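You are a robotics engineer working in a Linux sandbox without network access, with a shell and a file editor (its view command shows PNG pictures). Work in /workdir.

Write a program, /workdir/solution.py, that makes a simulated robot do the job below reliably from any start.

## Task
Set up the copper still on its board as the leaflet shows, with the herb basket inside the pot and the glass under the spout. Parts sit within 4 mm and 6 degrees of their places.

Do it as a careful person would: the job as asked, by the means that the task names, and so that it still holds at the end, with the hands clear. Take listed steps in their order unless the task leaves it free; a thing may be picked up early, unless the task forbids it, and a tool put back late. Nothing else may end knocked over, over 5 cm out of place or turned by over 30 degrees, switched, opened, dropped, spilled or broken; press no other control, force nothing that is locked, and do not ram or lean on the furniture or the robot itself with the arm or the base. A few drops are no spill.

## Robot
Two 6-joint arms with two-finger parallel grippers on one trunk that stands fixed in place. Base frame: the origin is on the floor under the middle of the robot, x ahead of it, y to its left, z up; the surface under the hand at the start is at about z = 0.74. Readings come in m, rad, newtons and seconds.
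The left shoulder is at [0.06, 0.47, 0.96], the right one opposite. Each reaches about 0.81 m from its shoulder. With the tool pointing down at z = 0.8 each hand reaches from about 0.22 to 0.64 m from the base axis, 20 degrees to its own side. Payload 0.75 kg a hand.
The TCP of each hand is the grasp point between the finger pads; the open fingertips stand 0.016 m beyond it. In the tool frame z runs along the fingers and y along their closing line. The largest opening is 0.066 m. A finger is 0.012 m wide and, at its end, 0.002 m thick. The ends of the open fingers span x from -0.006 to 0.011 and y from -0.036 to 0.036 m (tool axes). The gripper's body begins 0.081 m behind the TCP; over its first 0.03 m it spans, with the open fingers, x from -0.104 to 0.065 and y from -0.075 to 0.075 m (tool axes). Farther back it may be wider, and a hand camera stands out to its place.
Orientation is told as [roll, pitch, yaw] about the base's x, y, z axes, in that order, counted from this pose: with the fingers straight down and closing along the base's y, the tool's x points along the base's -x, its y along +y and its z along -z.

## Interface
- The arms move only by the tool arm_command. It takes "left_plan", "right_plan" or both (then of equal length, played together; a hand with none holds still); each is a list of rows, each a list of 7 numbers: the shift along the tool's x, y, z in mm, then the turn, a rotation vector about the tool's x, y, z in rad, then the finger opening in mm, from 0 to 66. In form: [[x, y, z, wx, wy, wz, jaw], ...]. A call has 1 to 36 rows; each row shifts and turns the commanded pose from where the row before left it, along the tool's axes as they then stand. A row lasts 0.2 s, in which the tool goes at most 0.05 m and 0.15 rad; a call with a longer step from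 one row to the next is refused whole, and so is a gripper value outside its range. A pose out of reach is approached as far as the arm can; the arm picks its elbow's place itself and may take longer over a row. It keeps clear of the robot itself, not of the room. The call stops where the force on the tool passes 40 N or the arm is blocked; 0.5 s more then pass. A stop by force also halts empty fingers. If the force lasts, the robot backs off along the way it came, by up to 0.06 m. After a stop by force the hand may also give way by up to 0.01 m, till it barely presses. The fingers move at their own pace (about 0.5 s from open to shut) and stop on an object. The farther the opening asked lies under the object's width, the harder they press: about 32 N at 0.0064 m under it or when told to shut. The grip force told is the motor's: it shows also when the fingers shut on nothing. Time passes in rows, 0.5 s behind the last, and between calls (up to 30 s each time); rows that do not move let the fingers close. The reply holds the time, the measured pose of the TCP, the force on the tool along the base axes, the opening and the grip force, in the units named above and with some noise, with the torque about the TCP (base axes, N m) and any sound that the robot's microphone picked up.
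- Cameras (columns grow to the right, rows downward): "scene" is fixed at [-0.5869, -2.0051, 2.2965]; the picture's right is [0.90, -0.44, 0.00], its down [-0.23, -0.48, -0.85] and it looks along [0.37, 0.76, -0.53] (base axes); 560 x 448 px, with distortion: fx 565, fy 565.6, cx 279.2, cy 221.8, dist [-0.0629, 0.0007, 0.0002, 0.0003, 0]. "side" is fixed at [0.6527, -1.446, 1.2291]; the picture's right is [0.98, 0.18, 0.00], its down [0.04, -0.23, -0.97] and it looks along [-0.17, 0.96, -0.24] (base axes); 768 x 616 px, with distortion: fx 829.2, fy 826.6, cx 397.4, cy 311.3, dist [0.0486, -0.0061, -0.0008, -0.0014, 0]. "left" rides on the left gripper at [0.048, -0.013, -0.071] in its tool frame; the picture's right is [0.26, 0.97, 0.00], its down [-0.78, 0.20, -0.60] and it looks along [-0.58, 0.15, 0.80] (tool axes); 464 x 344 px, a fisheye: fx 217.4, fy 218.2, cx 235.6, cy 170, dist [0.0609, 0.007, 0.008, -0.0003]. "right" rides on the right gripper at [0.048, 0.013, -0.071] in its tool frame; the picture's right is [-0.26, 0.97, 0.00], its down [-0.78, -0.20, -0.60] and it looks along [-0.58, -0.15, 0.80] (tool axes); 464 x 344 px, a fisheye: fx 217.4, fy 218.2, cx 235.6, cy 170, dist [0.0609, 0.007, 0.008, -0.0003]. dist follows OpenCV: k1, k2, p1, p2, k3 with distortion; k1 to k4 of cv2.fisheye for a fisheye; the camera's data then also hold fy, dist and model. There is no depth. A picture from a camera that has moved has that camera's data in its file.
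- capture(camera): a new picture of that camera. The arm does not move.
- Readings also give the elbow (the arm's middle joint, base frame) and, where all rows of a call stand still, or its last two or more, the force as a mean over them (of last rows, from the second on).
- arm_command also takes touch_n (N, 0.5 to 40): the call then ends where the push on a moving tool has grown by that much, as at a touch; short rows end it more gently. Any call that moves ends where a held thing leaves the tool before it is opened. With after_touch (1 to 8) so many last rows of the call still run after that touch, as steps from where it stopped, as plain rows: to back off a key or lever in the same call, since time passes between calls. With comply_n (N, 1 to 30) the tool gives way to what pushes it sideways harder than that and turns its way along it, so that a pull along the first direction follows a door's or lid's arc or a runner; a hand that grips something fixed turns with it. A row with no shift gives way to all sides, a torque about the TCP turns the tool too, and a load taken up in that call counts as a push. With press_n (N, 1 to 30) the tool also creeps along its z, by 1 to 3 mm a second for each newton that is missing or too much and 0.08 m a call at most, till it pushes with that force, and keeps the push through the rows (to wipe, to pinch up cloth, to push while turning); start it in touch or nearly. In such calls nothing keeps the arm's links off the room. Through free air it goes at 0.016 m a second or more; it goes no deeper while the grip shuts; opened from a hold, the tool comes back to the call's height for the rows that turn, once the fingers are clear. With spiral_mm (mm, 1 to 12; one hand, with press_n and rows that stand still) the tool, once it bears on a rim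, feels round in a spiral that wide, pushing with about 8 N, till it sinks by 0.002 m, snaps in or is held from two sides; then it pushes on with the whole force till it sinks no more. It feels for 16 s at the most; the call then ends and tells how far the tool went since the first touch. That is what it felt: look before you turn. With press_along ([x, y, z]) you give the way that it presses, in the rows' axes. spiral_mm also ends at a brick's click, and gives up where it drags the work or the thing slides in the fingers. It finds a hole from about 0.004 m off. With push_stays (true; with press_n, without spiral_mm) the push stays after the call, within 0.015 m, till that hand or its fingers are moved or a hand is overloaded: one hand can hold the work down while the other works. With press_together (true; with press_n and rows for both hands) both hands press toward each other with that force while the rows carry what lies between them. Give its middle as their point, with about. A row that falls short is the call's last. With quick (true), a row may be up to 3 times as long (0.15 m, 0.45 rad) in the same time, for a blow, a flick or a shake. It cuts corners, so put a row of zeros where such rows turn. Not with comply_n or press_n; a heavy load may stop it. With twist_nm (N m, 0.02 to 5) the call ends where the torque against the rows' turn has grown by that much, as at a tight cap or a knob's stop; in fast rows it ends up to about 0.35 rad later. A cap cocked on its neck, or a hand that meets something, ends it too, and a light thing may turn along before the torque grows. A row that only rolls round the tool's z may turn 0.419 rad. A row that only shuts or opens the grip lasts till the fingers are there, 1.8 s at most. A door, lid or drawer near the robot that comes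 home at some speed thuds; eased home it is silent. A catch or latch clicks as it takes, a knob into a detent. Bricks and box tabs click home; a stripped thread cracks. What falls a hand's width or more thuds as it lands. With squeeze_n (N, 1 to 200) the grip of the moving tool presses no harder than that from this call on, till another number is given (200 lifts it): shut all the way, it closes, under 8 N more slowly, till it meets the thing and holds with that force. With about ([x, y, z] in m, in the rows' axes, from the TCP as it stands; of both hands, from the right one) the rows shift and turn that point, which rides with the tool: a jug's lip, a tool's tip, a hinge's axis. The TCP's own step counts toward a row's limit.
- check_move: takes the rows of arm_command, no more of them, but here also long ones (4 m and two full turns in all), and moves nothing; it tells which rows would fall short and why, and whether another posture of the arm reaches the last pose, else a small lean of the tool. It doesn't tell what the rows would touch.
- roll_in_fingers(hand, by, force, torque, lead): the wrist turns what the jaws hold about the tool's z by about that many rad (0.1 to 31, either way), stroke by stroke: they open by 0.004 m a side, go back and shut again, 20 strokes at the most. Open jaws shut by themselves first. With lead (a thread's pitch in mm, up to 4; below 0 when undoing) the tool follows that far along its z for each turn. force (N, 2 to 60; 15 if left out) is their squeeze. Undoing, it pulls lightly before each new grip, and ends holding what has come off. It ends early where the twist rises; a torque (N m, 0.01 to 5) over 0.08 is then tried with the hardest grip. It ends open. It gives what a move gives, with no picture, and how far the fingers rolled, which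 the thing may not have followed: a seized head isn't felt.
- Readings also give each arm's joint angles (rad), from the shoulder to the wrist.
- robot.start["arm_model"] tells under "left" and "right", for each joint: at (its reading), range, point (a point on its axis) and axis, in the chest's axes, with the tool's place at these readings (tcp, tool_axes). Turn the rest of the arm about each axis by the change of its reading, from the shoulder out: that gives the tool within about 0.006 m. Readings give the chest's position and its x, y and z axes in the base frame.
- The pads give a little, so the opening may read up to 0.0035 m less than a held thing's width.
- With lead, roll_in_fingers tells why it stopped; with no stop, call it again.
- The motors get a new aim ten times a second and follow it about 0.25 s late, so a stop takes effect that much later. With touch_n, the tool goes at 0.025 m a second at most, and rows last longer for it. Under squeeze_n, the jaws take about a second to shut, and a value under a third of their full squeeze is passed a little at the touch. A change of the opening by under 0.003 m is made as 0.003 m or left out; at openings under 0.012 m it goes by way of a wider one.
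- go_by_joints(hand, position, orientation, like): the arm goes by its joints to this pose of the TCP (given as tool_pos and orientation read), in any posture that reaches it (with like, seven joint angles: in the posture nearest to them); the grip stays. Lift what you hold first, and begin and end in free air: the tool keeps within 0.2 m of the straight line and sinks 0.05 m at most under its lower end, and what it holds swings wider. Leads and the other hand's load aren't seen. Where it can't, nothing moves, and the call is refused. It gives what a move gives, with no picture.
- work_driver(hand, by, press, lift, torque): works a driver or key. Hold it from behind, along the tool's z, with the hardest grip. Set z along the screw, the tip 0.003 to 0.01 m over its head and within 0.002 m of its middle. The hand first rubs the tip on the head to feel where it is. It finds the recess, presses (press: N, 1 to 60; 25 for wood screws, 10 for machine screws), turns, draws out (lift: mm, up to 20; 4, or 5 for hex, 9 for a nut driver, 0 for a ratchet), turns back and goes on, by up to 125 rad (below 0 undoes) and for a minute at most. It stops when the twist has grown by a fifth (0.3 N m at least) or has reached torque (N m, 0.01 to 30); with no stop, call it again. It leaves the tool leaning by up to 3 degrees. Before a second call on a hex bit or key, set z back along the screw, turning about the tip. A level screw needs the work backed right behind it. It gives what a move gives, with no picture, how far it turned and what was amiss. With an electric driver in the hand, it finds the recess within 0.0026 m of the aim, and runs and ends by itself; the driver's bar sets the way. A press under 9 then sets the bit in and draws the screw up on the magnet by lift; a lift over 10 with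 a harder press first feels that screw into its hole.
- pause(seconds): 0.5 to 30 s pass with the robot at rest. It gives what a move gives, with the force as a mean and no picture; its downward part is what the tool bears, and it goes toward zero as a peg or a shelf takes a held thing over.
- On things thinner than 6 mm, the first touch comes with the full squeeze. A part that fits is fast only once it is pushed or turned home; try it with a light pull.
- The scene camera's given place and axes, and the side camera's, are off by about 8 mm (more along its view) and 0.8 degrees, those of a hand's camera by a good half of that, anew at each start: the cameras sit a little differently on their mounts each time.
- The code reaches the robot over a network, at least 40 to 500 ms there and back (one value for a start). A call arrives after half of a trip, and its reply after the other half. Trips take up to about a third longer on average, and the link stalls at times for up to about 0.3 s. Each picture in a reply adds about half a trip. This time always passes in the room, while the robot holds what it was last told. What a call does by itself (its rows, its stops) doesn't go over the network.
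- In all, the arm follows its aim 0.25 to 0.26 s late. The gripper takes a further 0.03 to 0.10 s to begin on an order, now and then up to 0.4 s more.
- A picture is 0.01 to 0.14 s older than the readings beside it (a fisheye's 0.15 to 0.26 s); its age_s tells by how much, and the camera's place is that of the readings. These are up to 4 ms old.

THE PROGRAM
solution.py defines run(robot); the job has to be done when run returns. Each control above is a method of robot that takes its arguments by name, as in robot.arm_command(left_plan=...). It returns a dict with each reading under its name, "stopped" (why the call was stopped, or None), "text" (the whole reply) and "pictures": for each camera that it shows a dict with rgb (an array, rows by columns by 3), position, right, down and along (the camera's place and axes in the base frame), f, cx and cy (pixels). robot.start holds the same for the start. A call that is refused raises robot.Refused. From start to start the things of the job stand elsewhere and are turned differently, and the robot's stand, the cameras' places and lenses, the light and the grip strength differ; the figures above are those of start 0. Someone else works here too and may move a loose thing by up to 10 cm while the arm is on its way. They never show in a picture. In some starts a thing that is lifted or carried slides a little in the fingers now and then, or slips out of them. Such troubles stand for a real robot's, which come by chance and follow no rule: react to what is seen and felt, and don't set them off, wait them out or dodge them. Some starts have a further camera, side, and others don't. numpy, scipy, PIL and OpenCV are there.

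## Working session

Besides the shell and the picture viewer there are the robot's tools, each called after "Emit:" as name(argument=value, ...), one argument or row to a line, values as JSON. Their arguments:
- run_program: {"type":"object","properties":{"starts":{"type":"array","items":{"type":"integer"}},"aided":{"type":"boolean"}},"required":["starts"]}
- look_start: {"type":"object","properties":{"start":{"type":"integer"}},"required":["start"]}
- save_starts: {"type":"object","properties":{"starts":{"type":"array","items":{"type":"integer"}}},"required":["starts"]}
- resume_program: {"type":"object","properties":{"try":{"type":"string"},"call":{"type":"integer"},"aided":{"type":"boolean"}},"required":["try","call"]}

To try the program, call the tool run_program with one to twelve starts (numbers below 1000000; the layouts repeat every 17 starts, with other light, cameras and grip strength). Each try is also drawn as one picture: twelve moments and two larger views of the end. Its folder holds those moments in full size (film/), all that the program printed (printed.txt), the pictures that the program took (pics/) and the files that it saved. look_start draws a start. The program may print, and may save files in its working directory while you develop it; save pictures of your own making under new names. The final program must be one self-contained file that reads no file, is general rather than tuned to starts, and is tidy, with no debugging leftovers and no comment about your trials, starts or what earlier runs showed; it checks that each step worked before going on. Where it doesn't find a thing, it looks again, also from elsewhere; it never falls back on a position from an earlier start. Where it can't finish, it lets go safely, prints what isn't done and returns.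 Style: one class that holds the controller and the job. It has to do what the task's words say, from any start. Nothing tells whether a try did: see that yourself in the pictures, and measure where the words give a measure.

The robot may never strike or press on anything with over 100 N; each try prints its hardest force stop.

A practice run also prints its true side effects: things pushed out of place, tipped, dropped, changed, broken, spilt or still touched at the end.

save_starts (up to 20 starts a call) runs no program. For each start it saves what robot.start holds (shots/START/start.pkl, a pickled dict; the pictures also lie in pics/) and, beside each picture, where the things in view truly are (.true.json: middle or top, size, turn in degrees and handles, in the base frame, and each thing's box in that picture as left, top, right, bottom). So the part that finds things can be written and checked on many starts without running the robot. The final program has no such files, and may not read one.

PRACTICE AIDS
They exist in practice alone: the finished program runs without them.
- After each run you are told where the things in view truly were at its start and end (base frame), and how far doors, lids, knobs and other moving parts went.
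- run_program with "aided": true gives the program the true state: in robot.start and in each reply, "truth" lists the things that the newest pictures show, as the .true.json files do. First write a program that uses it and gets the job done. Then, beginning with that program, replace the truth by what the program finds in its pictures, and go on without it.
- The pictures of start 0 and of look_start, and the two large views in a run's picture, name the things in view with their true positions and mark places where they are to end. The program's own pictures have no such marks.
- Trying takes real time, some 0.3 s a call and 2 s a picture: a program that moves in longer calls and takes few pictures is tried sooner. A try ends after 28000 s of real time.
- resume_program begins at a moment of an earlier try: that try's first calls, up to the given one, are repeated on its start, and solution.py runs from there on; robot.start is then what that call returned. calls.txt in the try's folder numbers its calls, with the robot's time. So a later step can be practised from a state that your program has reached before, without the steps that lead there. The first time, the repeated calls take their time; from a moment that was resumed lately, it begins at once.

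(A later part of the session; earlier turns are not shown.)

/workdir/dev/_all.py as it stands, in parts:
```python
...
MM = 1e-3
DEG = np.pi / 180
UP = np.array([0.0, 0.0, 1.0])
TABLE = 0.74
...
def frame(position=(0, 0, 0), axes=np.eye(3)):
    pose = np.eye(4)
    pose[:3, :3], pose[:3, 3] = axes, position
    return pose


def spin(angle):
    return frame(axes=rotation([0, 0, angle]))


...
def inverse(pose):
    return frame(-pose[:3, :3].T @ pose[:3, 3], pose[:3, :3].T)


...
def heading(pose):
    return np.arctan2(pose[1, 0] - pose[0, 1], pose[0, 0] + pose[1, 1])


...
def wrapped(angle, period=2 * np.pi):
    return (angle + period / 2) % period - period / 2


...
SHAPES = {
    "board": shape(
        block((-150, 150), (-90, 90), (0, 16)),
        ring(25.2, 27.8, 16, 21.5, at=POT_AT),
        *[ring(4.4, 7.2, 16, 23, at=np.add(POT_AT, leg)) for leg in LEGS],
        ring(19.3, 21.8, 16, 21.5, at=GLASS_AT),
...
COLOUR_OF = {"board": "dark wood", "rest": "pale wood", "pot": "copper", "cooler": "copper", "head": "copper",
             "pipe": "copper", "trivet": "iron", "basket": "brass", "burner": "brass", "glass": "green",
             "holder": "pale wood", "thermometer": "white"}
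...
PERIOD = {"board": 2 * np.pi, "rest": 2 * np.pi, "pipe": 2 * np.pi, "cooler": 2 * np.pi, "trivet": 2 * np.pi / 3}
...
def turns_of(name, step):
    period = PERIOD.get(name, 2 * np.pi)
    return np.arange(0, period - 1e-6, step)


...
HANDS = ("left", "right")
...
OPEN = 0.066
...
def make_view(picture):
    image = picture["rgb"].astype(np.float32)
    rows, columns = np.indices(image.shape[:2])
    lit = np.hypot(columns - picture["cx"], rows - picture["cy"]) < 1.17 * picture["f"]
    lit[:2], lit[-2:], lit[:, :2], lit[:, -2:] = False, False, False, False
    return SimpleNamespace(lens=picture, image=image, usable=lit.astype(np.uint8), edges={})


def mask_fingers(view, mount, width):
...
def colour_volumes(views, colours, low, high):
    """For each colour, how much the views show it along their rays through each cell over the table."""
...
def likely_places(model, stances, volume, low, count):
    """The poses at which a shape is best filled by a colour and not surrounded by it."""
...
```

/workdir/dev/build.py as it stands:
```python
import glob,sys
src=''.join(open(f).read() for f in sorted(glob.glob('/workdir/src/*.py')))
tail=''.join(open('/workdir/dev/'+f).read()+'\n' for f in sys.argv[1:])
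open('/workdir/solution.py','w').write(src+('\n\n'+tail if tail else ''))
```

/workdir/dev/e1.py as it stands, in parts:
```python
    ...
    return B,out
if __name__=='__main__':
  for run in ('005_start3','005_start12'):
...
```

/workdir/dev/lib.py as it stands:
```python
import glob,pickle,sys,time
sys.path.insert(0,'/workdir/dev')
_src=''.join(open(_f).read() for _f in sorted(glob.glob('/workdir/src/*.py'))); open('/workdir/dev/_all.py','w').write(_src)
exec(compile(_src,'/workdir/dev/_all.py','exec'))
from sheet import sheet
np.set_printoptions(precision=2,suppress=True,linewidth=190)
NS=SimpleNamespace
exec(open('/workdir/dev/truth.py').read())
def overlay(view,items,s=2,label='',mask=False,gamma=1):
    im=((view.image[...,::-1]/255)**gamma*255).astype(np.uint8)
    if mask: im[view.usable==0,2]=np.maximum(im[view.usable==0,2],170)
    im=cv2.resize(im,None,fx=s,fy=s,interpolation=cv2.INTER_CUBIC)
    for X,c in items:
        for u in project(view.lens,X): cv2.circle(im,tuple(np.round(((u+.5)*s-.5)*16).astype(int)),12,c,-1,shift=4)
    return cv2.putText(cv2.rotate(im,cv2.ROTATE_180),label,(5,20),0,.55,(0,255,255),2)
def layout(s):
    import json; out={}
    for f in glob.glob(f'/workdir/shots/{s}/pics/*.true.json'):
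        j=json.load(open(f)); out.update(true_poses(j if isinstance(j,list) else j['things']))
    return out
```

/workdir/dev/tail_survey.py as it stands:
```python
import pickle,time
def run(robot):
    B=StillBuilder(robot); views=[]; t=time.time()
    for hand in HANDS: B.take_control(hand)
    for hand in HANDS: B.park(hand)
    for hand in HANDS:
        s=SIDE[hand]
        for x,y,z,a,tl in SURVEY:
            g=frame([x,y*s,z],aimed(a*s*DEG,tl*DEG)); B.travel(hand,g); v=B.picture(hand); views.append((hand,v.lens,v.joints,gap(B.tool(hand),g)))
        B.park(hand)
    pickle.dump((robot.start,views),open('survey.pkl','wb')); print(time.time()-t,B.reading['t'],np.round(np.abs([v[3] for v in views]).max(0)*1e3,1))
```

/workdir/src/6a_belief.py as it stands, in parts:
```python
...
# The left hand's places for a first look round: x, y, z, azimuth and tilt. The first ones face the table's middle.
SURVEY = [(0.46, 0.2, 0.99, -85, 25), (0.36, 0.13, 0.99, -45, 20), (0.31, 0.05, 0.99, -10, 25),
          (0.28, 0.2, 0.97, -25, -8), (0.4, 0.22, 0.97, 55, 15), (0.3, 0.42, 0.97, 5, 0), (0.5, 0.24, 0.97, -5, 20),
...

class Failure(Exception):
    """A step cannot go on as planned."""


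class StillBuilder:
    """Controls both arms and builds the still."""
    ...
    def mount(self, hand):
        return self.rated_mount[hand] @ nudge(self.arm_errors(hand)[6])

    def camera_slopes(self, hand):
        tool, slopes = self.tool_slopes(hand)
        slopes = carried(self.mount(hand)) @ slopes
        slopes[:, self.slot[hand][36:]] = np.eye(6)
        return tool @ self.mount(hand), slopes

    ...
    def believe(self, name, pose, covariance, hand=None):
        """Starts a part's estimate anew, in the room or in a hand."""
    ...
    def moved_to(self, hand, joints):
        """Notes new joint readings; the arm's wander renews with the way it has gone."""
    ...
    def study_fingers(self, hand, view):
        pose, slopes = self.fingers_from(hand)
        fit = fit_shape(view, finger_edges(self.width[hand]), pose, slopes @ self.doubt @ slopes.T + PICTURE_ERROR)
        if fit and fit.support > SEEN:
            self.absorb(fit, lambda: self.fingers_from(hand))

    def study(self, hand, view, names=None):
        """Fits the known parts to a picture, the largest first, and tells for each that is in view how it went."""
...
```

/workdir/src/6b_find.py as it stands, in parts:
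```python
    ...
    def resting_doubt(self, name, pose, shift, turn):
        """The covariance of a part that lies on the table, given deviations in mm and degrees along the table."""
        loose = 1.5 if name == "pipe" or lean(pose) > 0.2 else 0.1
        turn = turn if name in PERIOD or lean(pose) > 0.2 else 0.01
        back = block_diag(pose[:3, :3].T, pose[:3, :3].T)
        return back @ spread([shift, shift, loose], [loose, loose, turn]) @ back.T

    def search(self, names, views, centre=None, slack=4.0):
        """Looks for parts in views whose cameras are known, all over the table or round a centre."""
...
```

View /workdir/dev/a.png

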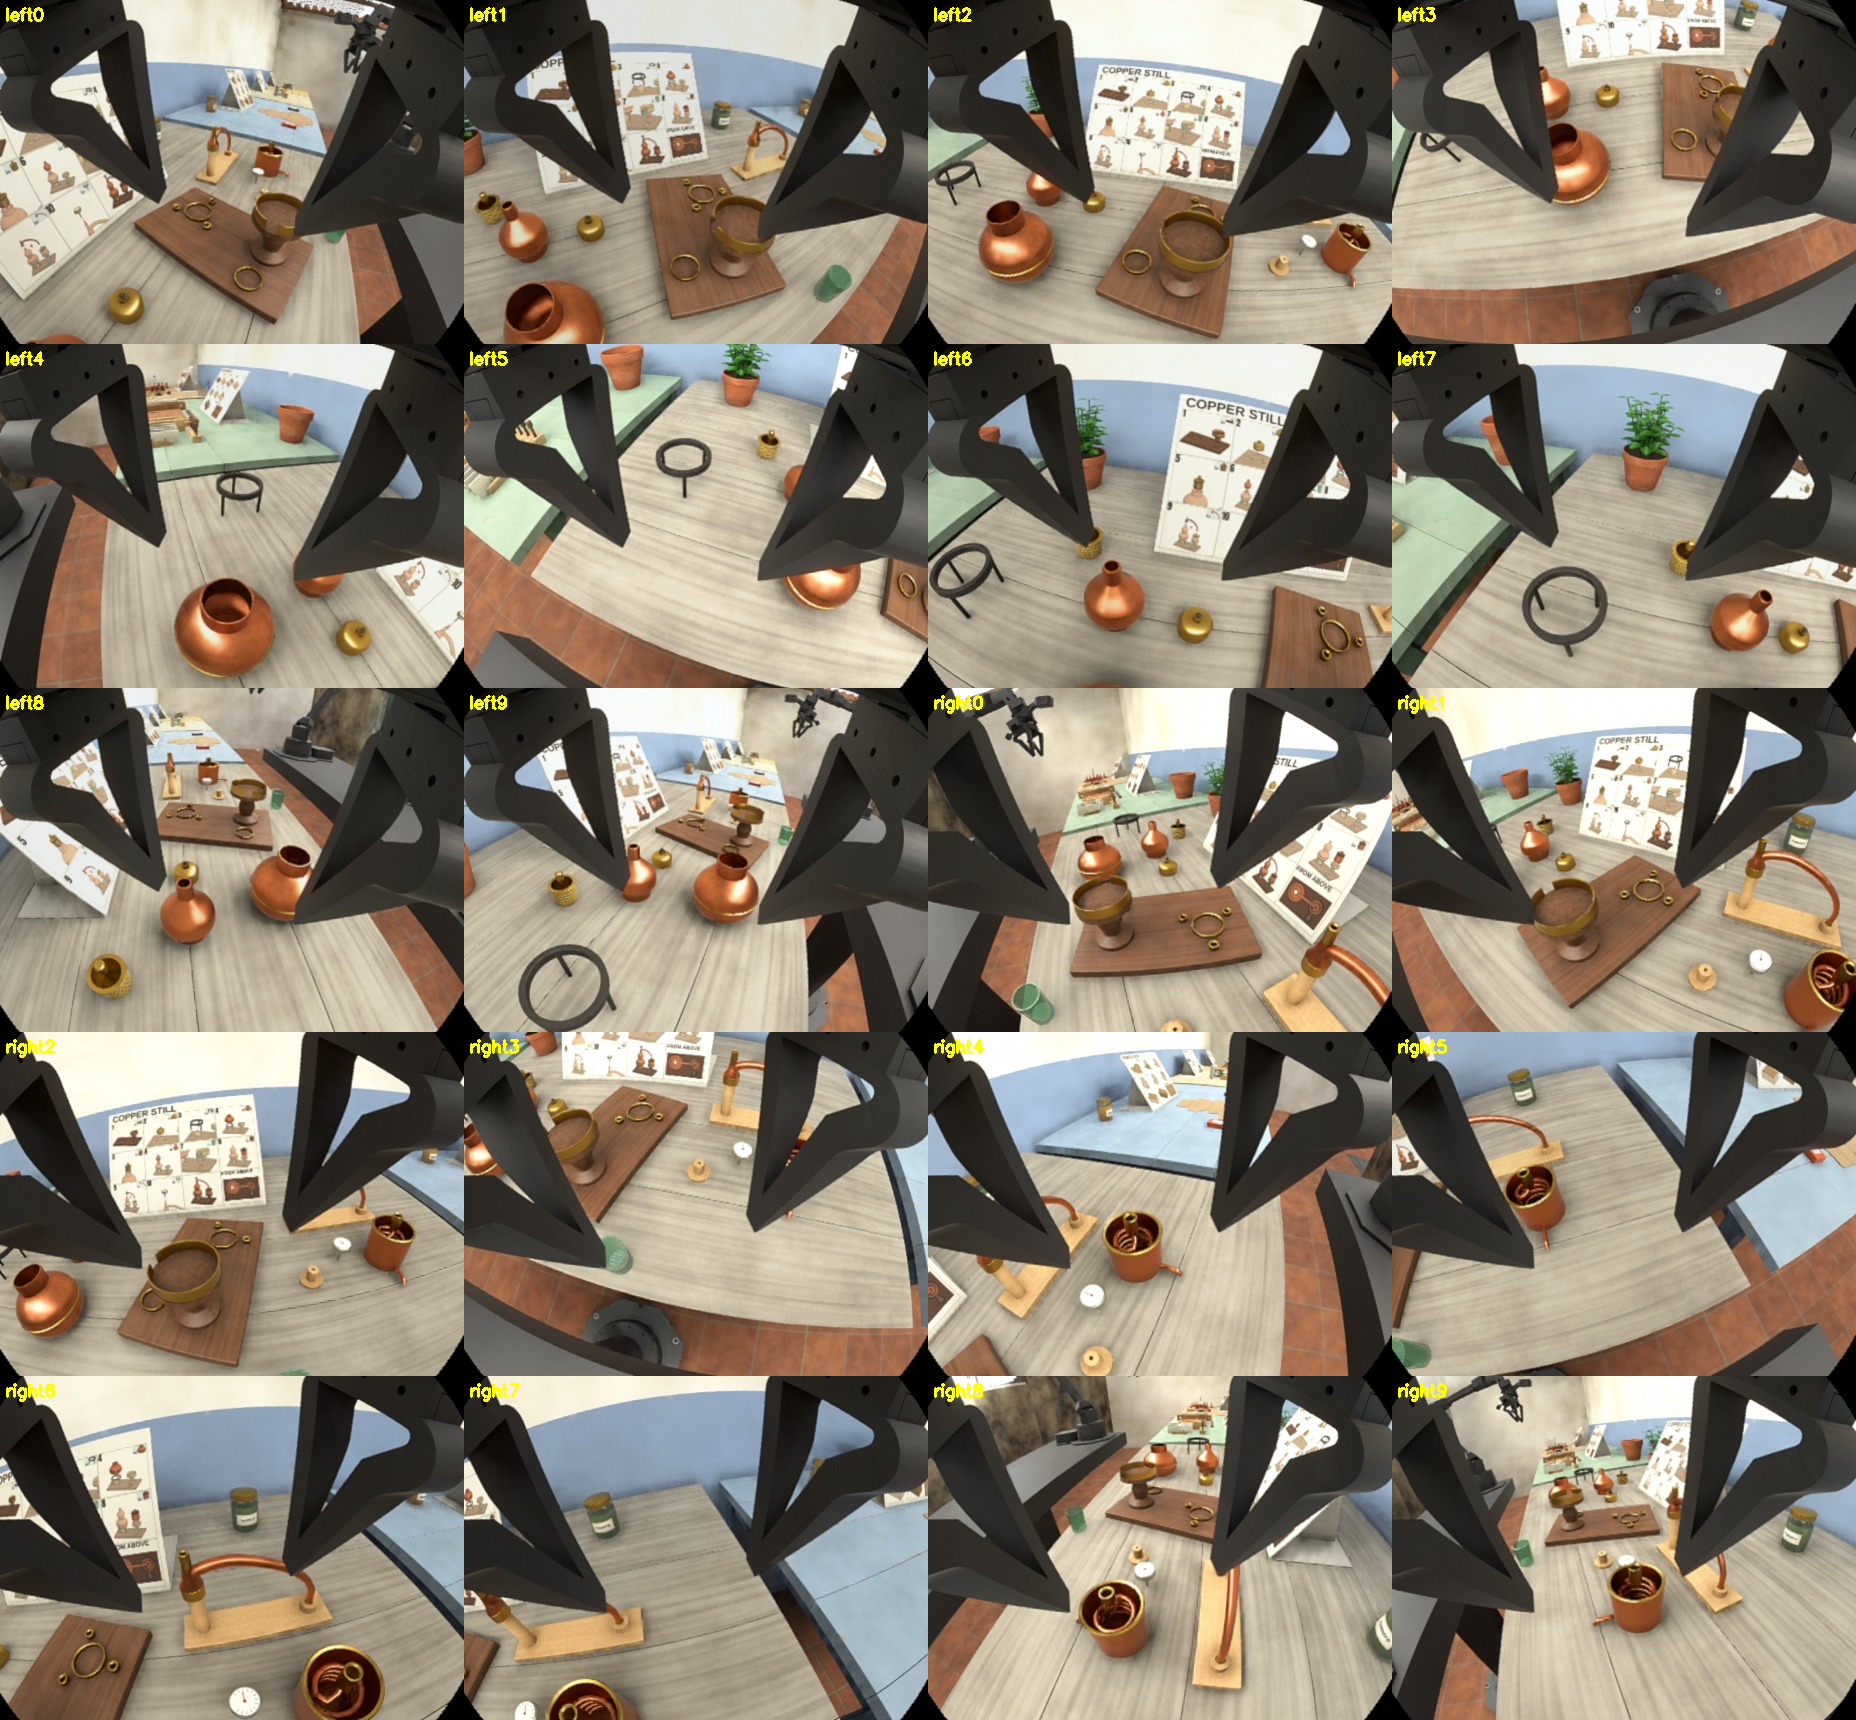

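```bash
cd /workdir && python - <<'E'
p='src/6a_belief.py'; s=open(p).read()
i=s.index('SURVEY = ['); j=s.index('\n\n\nclass Failure')
s=s[:i]+'''SURVEY = [(0.47, 0.17, 0.99, -85, 25), (0.39, 0.1, 0.99, -45, 22), (0.36, 0.02, 0.99, -10, 28),
          (0.37, 0.2, 0.97, -15, 3), (0.42, 0.27, 0.97, 55, 15), (0.39, 0.42, 0.97, 10, 5), (0.54, 0.2, 0.97, -5, 25),
          (0.57, 0.43, 0.97, 0, 18), (0.56, 0.38, 0.97, -115, 12), (0.38, 0.4, 0.97, -90, 15)]'''+s[j:]
open(p,'w').write(s)
p='src/6b_find.py'; s=open(p).read()
s+='''
    def replay(self, views, names):
        """Fits parts to earlier views, then gives each view its camera anew. Tells how well the fits were borne out."""
        now, supports = dict(self.joints), []
        for view in views:
            for hand in HANDS:
                self.moved_to(hand, view.joints[hand])
            fits = self.study(view.hand, view, names)
            supports += [fit.support for fit in fits.values() if fit.good]
        for view in views:
            self.moved_to(view.hand, view.joints[view.hand])
            view.camera = self.camera_slopes(view.hand)[0]
        for hand in HANDS:
            self.moved_to(hand, now[hand])
        return sum(supports)

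    def find_board(self, views):
        """Tries the likely places of the board in turn; the arms' errors are not known yet."""
        before = self.state.copy(), self.doubt.copy()
        best = (0, None, *before)
        low, high = np.array([0.25, -0.45, TABLE + 2 * MM]), np.array([0.8, 0.45, TABLE + 0.13])
        volume = colour_volumes(views, ["dark wood"], low, high)["dark wood"]
        stances = [frame(UP * TABLE) @ spin(angle) for angle in turns_of("board", 6 * DEG)]
        for _, pose in likely_places(SHAPES["board"], stances, volume, low, 5):
            for pose in (pose, pose @ spin(np.pi)):
                for order in (views, views[::-1]):
                    self.state, self.doubt = before[0].copy(), before[1].copy()
                    self.believe("board", pose, self.resting_doubt("board", pose, 15, 5))
                    score = self.replay(order, ["board"])
                    if score > best[0]:
                        best = score, pose, self.state, self.doubt
                    if best[0] > 0.62 * len(views):
                        self.anchor["board"], self.state, self.doubt = best[1:]
                        return
        if best[0] < 0.35 * len(views):
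            self.anchor.pop("board", None)
            self.state, self.doubt = before
            raise Failure("the board was not found")
        self.anchor["board"], self.state, self.doubt = best[1:]

    def make_sense(self, views, middle):
        """Finds the board in the views of the table's middle, and then all else."""
        for view in middle:
            self.study_fingers(view.hand, view)
        for view in views:
            mask_fingers(view, self.mount(view.hand), OPEN)
        self.replay(views, [])
        self.find_board(middle)
        self.replay([view for view in views if not any(view is other for other in middle)], ["board"])
        self.replay(views, [])
        for _ in range(2):
            missing = [name for name in COLOUR_OF if name not in self.anchor]
            self.search(missing, views)
            self.replay(views, missing)
'''
open(p,'w').write(s)
E
cat > dev/d2.py <<'E'
from lib import *
import re
def load(d):
    st,V=pickle.load(open(d+'/survey.pkl','rb')); views=[]
    for h,p,j,g in V:
        v=make_view(p); v.hand,v.joints=h,j; views.append(v)
    return StillBuilder(NS(start=st)),views
def report(B,T):
    G=T['board']@inverse(B.pose('board')) if 'board' in B.anchor else np.eye(4); out=[]
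    for n in COLOUR_OF:
        if n not in B.anchor: out.append(n.upper()+' MISSING'); continue
        if n not in T: continue
        P=B.pose(n) if n=='board' else G@B.pose(n); e=np.linalg.norm(P[:3,3]-T[n][:3,3])*1e3; a=np.degrees(wrapped(heading(P)-heading(T[n]),PERIOD[n])) if n in PERIOD else 0
        out.append((n.upper() if n!='board' and (e>4 or abs(a)>5) else n[:4])+f' {e:.1f}'+(f'/{a:.0f}' if n in PERIOD else ''))
    return ', '.join(out)
if __name__=='__main__':
  for d in sys.argv[1:]:
    B,views=load(d); t=time.time(); s=int(d.split('start')[1])
    try: B.make_sense(views,views[:3]+views[10:13])
    except Failure as e: print(e)
    print(s,'%.0fs'%(time.time()-t),report(B,layout(s%17)),{k:round(v) for k,v in B.clarity.items()},flush=True)
E
python dev/build.py tail_survey.py; python dev/d2.py runs/008_start{0,2,4,5}
```

```text
0 17s boar 6.0/0, rest 3.4/-1, pot 4.0, COOLER 4.4/0, head 3.9, pipe 2.8/-1, triv 3.2/-0, BASKET 4.4, burn 2.2, glas 1.9, hold 2.4, THERMOMETER 4.8 {'cooler': 22, 'trivet': 167}
2 18s boar 9.1/1, rest 2.8/-1, pot 2.6, cool 3.6/0, head 3.9, pipe 2.6/-0, triv 3.4/-0, bask 2.1, burn 3.2, glas 3.7, hold 2.6, ther 2.9 {'cooler': 21, 'trivet': 181}
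4 18s boar 7.0/0, rest 2.3/-1, pot 2.2, cool 3.2/-0, head 2.7, pipe 2.4/-0, TRIVET 5.4/-0, bask 3.9, burn 2.7, glas 1.0, hold 1.6, ther 2.7 {'cooler': 31, 'trivet': 172}
5 18s boar 4.3/-0, pot 1.6, COOLER 6.0/0, head 2.7, pipe 3.3/0, TRIVET 4.1/0, bask 1.1, burn 3.0, glas 3.9, HOLDER 4.1, THERMOMETER 4.7 {'cooler': 34, 'trivet': 131}
```

Emit:
run_program(
  starts=[1,3,6,7,8,9,10,11],
  aided=true,
)

```text
start 1: the program ran to its end; ended at 105 s after 46 calls; force stops 0; side effects: none; picture: runs/009_start1/film.png
truly, at the start (base frame, m): still board middle [0.455, -0.055, 0.798], turned 29.0 degrees; spirit burner middle [0.342, 0.153, 0.761], turned 18.0 degrees; still trivet middle [0.346, 0.271, 0.773], turned 90.0 degrees; copper still pot middle [0.503, 0.235, 0.792], turned 118.0 degrees; herb basket middle [0.555, 0.416, 0.772], turned 111.0 degrees; onion shaped still head middle [0.671, 0.261, 0.791], turned -100.0 degrees; little green glass middle [0.362, -0.315, 0.767], turned -22.0 degrees; worm cooler middle [0.385, -0.43, 0.788], turned -99.0 degrees; swan neck pipe middle [0.605, -0.342, 0.82], turned -70.0 degrees; dial thermometer middle [0.496, -0.432, 0.761], turned -24.0 degrees; thermometer holder middle [0.465, -0.285, 0.753], turned -90.0 degrees; pipe rest middle [0.607, -0.346, 0.791], turned -70.0 degrees
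truly, at the end (base frame, m): still board middle [0.455, -0.055, 0.798], turned 29.0 degrees; spirit burner middle [0.342, 0.153, 0.761], turned 18.0 degrees; still trivet middle [0.346, 0.271, 0.773], turned 90.0 degrees; copper still pot middle [0.503, 0.235, 0.792], turned 118.0 degrees; herb basket middle [0.555, 0.416, 0.772], turned 111.0 degrees; onion shaped still head middle [0.671, 0.261, 0.791], turned -100.0 degrees; little green glass middle [0.362, -0.315, 0.767], turned -22.0 degrees; worm cooler middle [0.385, -0.43, 0.788], turned -99.0 degrees; swan neck pipe middle [0.605, -0.342, 0.82], turned -70.0 degrees; dial thermometer middle [0.496, -0.432, 0.761], turned -24.0 degrees; thermometer holder middle [0.465, -0.285, 0.753], turned -90.0 degrees
187.24389386177063 105.1 [1.5 2.4 1.7 6.7 5.2 4. ]

start 3: the program ran to its end; ended at 102 s after 46 calls; force stops 0; side effects: none; picture: runs/009_start3/film.png
truly, at the start (base frame, m): still board middle [0.494, -0.178, 0.798], turned 177.0 degrees; spirit burner middle [0.447, 0.342, 0.761], turned 155.0 degrees; still trivet middle [0.461, 0.215, 0.773], turned -98.0 degrees; copper still pot middle [0.565, 0.023, 0.792], turned -19.0 degrees; herb basket middle [0.305, 0.223, 0.772], turned -101.0 degrees; onion shaped still head middle [0.42, 0.045, 0.791], turned 69.0 degrees; little green glass middle [0.288, 0.03, 0.767], turned 141.0 degrees; worm cooler middle [0.335, -0.469, 0.788], turned -127.0 degrees; swan neck pipe middle [0.539, -0.409, 0.82], turned -93.0 degrees; dial thermometer middle [0.466, -0.448, 0.761], turned -77.0 degrees; thermometer holder middle [0.415, -0.335, 0.753], turned -90.0 degrees; pipe rest middle [0.539, -0.413, 0.791], turned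 -93.0 degrees
truly, at the end (base frame, m): still board middle [0.494, -0.178, 0.798], turned 177.0 degrees; spirit burner middle [0.447, 0.342, 0.761], turned 155.0 degrees; still trivet middle [0.461, 0.215, 0.773], turned -98.0 degrees; copper still pot middle [0.565, 0.023, 0.792], turned -19.0 degrees; herb basket middle [0.305, 0.223, 0.772], turned -101.0 degrees; onion shaped still head middle [0.42, 0.045, 0.791], turned 69.0 degrees; little green glass middle [0.288, 0.03, 0.767], turned 141.0 degrees; worm cooler middle [0.335, -0.469, 0.788], turned -127.0 degrees; swan neck pipe middle [0.539, -0.409, 0.82], turned -93.0 degrees; dial thermometer middle [0.466, -0.448, 0.761], turned -77.0 degrees; thermometer holder middle [0.415, -0.335, 0.753], turned -90.0 degrees; pipe rest middle [0.539, -0.413, 0.791], turned -93.0 degrees
180.45471048355103 102.0 [3.5 2.8 2.8 7.2 5.5 8. ]

start 6: the program ran to its end; ended at 100 s after 46 calls; force stops 0; side effects: none; picture: runs/009_start6/film.png
truly, at the start (base frame, m): still board middle [0.487, -0.122, 0.798], turned -86.0 degrees; spirit burner middle [0.561, 0.362, 0.761], turned 150.0 degrees; still trivet middle [0.354, 0.275, 0.773], turned 8.0 degrees; copper still pot middle [0.533, 0.155, 0.792], turned -4.0 degrees; herb basket middle [0.313, 0.073, 0.772], turned 103.0 degrees; onion shaped still head middle [0.698, 0.218, 0.791], turned 40.0 degrees; little green glass middle [0.415, 0.097, 0.767], turned 156.0 degrees; worm cooler middle [0.468, -0.506, 0.788], turned 167.0 degrees; swan neck pipe middle [0.607, -0.425, 0.82], turned -97.0 degrees; dial thermometer middle [0.385, -0.354, 0.761], turned 55.0 degrees; thermometer holder middle [0.465, -0.335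, 0.753], turned -90.0 degrees; pipe rest middle [0.607, -0.43, 0.791], turned -97.0 degrees
truly, at the end (base frame, m): still board middle [0.487, -0.122, 0.798], turned -86.0 degrees; spirit burner middle [0.561, 0.362, 0.761], turned 150.0 degrees; still trivet middle [0.354, 0.275, 0.773], turned 8.0 degrees; copper still pot middle [0.533, 0.155, 0.792], turned -4.0 degrees; herb basket middle [0.313, 0.073, 0.772], turned 103.0 degrees; onion shaped still head middle [0.698, 0.218, 0.791], turned 40.0 degrees; little green glass middle [0.415, 0.097, 0.767], turned 156.0 degrees; worm cooler middle [0.468, -0.506, 0.788], turned 167.0 degrees; swan neck pipe middle [0.607, -0.425, 0.82], turned -97.0 degrees; dial thermometer middle [0.385, -0.354, 0.761], turned 55.0 degrees; thermometer holder middle [0.465, -0.335, 0.753], turned -90.0 degrees
182.16637420654297 99.9 [ 2.3  3.   1.8 10.   7.4  4.9]

start 7: the program ran to its end; ended at 99 s after 46 calls; force stops 0; side effects: none; picture: runs/009_start7/film.png
truly, at the start (base frame, m): still board middle [0.551, 0.07, 0.798], turned 2.0 degrees; spirit burner middle [0.44, 0.241, 0.761], turned -7.0 degrees; still trivet middle [0.32, 0.136, 0.773], turned 6.0 degrees; copper still pot middle [0.594, 0.274, 0.792], turned 83.0 degrees; herb basket middle [0.471, 0.346, 0.772], turned -176.0 degrees; onion shaped still head middle [0.732, 0.405, 0.791], turned -30.0 degrees; little green glass middle [0.508, -0.265, 0.767], turned -163.0 degrees; worm cooler middle [0.342, -0.315, 0.788], turned 35.0 degrees; swan neck pipe middle [0.598, -0.172, 0.82], turned -98.0 degrees; dial thermometer middle [0.51, -0.387, 0.761], turned -133.0 degrees; thermometer holder middle [0.465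, -0.185, 0.753], turned -90.0 degrees; pipe rest middle [0.597, -0.177, 0.791], turned -98.0 degrees
truly, at the end (base frame, m): still board middle [0.551, 0.07, 0.798], turned 2.0 degrees; spirit burner middle [0.44, 0.241, 0.761], turned -7.0 degrees; still trivet middle [0.32, 0.136, 0.773], turned 6.0 degrees; copper still pot middle [0.594, 0.274, 0.792], turned 83.0 degrees; herb basket middle [0.471, 0.346, 0.772], turned -176.0 degrees; onion shaped still head middle [0.732, 0.405, 0.791], turned -30.0 degrees; little green glass middle [0.508, -0.265, 0.767], turned -163.0 degrees; worm cooler middle [0.342, -0.315, 0.788], turned 35.0 degrees; swan neck pipe middle [0.598, -0.172, 0.82], turned -98.0 degrees; dial thermometer middle [0.51, -0.387, 0.761], turned -133.0 degrees
186.88026332855225 98.7 [1.3 1.9 2.3 7.  5.  6.5]

start 8: the program ran to its end; ended at 106 s after 46 calls; force stops 0; side effects: none; picture: runs/009_start8/film.png
truly, at the start (base frame, m): still board middle [0.442, -0.005, 0.798], turned 177.0 degrees; spirit burner middle [0.393, 0.255, 0.761], turned -26.0 degrees; still trivet middle [0.318, 0.365, 0.773], turned -165.0 degrees; copper still pot middle [0.579, 0.311, 0.792], turned -1.0 degrees; herb basket middle [0.636, 0.195, 0.772], turned -70.0 degrees; onion shaped still head middle [0.61, 0.492, 0.791], turned 93.0 degrees; little green glass middle [0.318, -0.146, 0.767], turned -106.0 degrees; worm cooler middle [0.43, -0.37, 0.788], turned -110.0 degrees; swan neck pipe middle [0.587, -0.234, 0.82], turned -74.0 degrees; dial thermometer middle [0.387, -0.218, 0.761], turned 173.0 degrees; thermometer holder middle [0.465, -0.185, 0.753], turned -90.0 degrees; pipe rest middle [0.589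, -0.239, 0.791], turned -74.0 degrees
truly, at the end (base frame, m): still board middle [0.442, -0.005, 0.798], turned 177.0 degrees; spirit burner middle [0.393, 0.255, 0.761], turned -26.0 degrees; still trivet middle [0.318, 0.365, 0.773], turned -165.0 degrees; copper still pot middle [0.579, 0.311, 0.792], turned -1.0 degrees; herb basket middle [0.636, 0.195, 0.772], turned -70.0 degrees; onion shaped still head middle [0.61, 0.492, 0.791], turned 93.0 degrees; little green glass middle [0.318, -0.146, 0.767], turned -106.0 degrees; worm cooler middle [0.43, -0.37, 0.788], turned -110.0 degrees; swan neck pipe middle [0.587, -0.234, 0.82], turned -74.0 degrees; dial thermometer middle [0.387, -0.218, 0.761], turned 173.0 degrees
200.6405942440033 106.0 [2.5 3.  2.2 7.2 9.  5.8]

start 9: the program ran to its end; ended at 123 s after 46 calls; force stops 0; side effects: none; picture: runs/009_start9/film.png
truly, at the start (base frame, m): still board middle [0.559, -0.046, 0.798], turned -113.0 degrees; spirit burner middle [0.368, -0.056, 0.761], turned 48.0 degrees; still trivet middle [0.316, 0.365, 0.773], turned 20.0 degrees; copper still pot middle [0.337, 0.214, 0.792], turned 77.0 degrees; herb basket middle [0.458, 0.394, 0.772], turned -63.0 degrees; onion shaped still head middle [0.576, 0.33, 0.791], turned -19.0 degrees; little green glass middle [0.36, -0.338, 0.767], turned -22.0 degrees; worm cooler middle [0.467, -0.491, 0.788], turned 11.0 degrees; swan neck pipe middle [0.6, -0.36, 0.82], turned -81.0 degrees; dial thermometer middle [0.32, -0.134, 0.761], turned -92.0 degrees; thermometer holder middle [0.465, -0.285, 0.753], turned -90.0 degrees
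truly, at the end (base frame, m): still board middle [0.559, -0.046, 0.798], turned -113.0 degrees; spirit burner middle [0.368, -0.056, 0.761], turned 48.0 degrees; still trivet middle [0.316, 0.365, 0.773], turned 20.0 degrees; copper still pot middle [0.337, 0.214, 0.792], turned 77.0 degrees; herb basket middle [0.458, 0.394, 0.772], turned -63.0 degrees; onion shaped still head middle [0.576, 0.33, 0.791], turned -19.0 degrees; little green glass middle [0.36, -0.338, 0.767], turned -22.0 degrees; worm cooler middle [0.467, -0.491, 0.788], turned 11.0 degrees; swan neck pipe middle [0.6, -0.36, 0.82], turned -81.0 degrees; dial thermometer middle [0.32, -0.134, 0.761], turned -92.0 degrees; thermometer holder middle [0.465, -0.285, 0.753], turned -90.0 degrees
223.25956392288208 122.4 [2.8 1.5 2.1 5.5 4.1 5.6]

start 10: the program ran to its end; ended at 101 s after 46 calls; force stops 0; side effects: none; picture: runs/009_start10/film.png
truly, at the start (base frame, m): still board middle [0.454, -0.006, 0.798], turned 85.0 degrees; spirit burner middle [0.295, 0.16, 0.761], turned 69.0 degrees; still trivet middle [0.337, 0.321, 0.773], turned 122.0 degrees; copper still pot middle [0.515, 0.322, 0.792], turned -156.0 degrees; herb basket middle [0.422, 0.47, 0.772], turned 51.0 degrees; onion shaped still head middle [0.661, 0.133, 0.791], turned -153.0 degrees; little green glass middle [0.301, -0.063, 0.767], turned -118.0 degrees; worm cooler middle [0.371, -0.381, 0.788], turned 88.0 degrees; swan neck pipe middle [0.561, -0.354, 0.82], turned -98.0 degrees; dial thermometer middle [0.63, -0.023, 0.761], turned 12.0 degrees; thermometer holder middle [0.465, -0.235, 0.753], turned -90.0 degrees; pipe rest middle [0.561, -0.359, 0.791], turned -98.0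 degrees
truly, at the end (base frame, m): still board middle [0.454, -0.006, 0.798], turned 85.0 degrees; spirit burner middle [0.295, 0.16, 0.761], turned 69.0 degrees; still trivet middle [0.337, 0.321, 0.773], turned 122.0 degrees; copper still pot middle [0.515, 0.322, 0.792], turned -156.0 degrees; herb basket middle [0.422, 0.47, 0.772], turned 51.0 degrees; onion shaped still head middle [0.661, 0.133, 0.791], turned -153.0 degrees; little green glass middle [0.301, -0.063, 0.767], turned -118.0 degrees; worm cooler middle [0.371, -0.381, 0.788], turned 88.0 degrees; swan neck pipe middle [0.561, -0.354, 0.82], turned -98.0 degrees; dial thermometer middle [0.63, -0.023, 0.761], turned 12.0 degrees; thermometer holder middle [0.465, -0.235, 0.753], turned -90.0 degrees; pipe rest middle [0.561, -0.359, 0.791], turned -98.0 degrees
181.78802371025085 100.9 [1.7 1.2 1.5 7.4 6.6 5.2]

start 11: the program ran to its end; ended at 99 s after 46 calls; force stops 0; side effects: none; picture: runs/009_start11/film.png
truly, at the start (base frame, m): still board middle [0.426, -0.076, 0.798], turned 2.0 degrees; spirit burner middle [0.36, 0.083, 0.761], turned 1.0 degrees; still trivet middle [0.325, 0.24, 0.773], turned -90.0 degrees; copper still pot middle [0.523, 0.109, 0.792], turned 95.0 degrees; herb basket middle [0.383, 0.411, 0.772], turned 58.0 degrees; onion shaped still head middle [0.611, 0.323, 0.791], turned 167.0 degrees; little green glass middle [0.661, -0.285, 0.767], turned -116.0 degrees; worm cooler middle [0.461, -0.456, 0.788], turned 88.0 degrees; swan neck pipe middle [0.58, -0.351, 0.82], turned -90.0 degrees; dial thermometer middle [0.653, -0.179, 0.761], turned -85.0 degrees
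truly, at the end (base frame, m): still board middle [0.426, -0.076, 0.798], turned 2.0 degrees; spirit burner middle [0.36, 0.083, 0.761], turned 1.0 degrees; still trivet middle [0.325, 0.24, 0.773], turned -90.0 degrees; copper still pot middle [0.523, 0.109, 0.792], turned 95.0 degrees; herb basket middle [0.383, 0.411, 0.772], turned 58.0 degrees; onion shaped still head middle [0.611, 0.323, 0.791], turned 167.0 degrees; little green glass middle [0.661, -0.285, 0.767], turned -116.0 degrees; worm cooler middle [0.461, -0.456, 0.788], turned 88.0 degrees; swan neck pipe middle [0.58, -0.351, 0.82], turned -90.0 degrees; dial thermometer middle [0.653, -0.179, 0.761], turned -85.0 degrees; thermometer holder middle [0.465, -0.285, 0.753], turned -90.0 degrees
190.65409755706787 98.6 [2.4 3.  1.5 6.4 4.  4.4]
```

```bash
cd /workdir; export OMP_NUM_THREADS=1 OPENBLAS_NUM_THREADS=1; (python dev/d2.py runs/009_start{1,3,6,7} & sleep 2; python dev/d2.py runs/009_start{8,9,10,11}; wait)
```

```text
1 19s boar 23.4/-0, rest 2.4/-0, pot 2.6, cool 2.5/0, head 2.8, pipe 2.2/0, triv 2.0/0, bask 3.1, burn 1.1, glas 2.3, hold 2.0, ther 2.6 {'cooler': 27, 'trivet': 55}
8 20s boar 3.2/-1, rest 2.7/-0, pot 3.8, cool 3.2/-0, HEAD 5.1, pipe 1.8/0, triv 3.2/1, bask 2.9, burn 2.0, glas 1.3, hold 1.8, ther 1.8 {'cooler': 38, 'trivet': 150}
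3 19s boar 8.1/-0, rest 0.6/0, pot 2.1, cool 1.9/0, head 3.3, pipe 1.8/1, TRIVET 4.8/1, BASKET 5.1, BURNER 5.2, glas 3.3, hold 1.3, ther 1.1 {'cooler': 20, 'trivet': 227}
9 20s boar 4.3/0, pot 3.1, COOLER 3.5/66, head 2.7, pipe 3.4/0, triv 3.4/0, bask 3.0, burn 1.6, glas 2.3, hold 2.3, ther 1.9 {'cooler': 0, 'trivet': 136}
6 18s boar 9.0/-0, rest 1.5/1, pot 1.1, cool 2.5/-0, head 1.9, pipe 1.7/1, triv 1.7/-0, bask 0.7, burn 2.4, glas 0.6, hold 1.1, ther 0.9 {'cooler': 23, 'trivet': 81}
10 20s boar 13.5/-0, rest 1.9/0, pot 2.2, cool 2.8/0, head 1.3, pipe 1.1/0, triv 2.0/1, bask 1.6, burn 0.3, glas 1.1, hold 1.4, ther 0.7 {'cooler': 18, 'trivet': 127}
7 18s boar 8.7/-0, rest 1.4/0, pot 0.5, cool 2.2/-1, head 1.6, pipe 1.8/0, triv 0.6/-0, bask 0.8, burn 1.1, glas 2.0, hold 1.5, ther 3.0 {'cooler': 12, 'trivet': 92}
11 17s boar 23.9/-1, pot 1.5, cool 2.8/-2, head 2.2, pipe 2.6/0, triv 1.1/-0, bask 2.3, burn 0.6, glas 2.9, ther 2.1 {'cooler': 9, 'trivet': 80}
```

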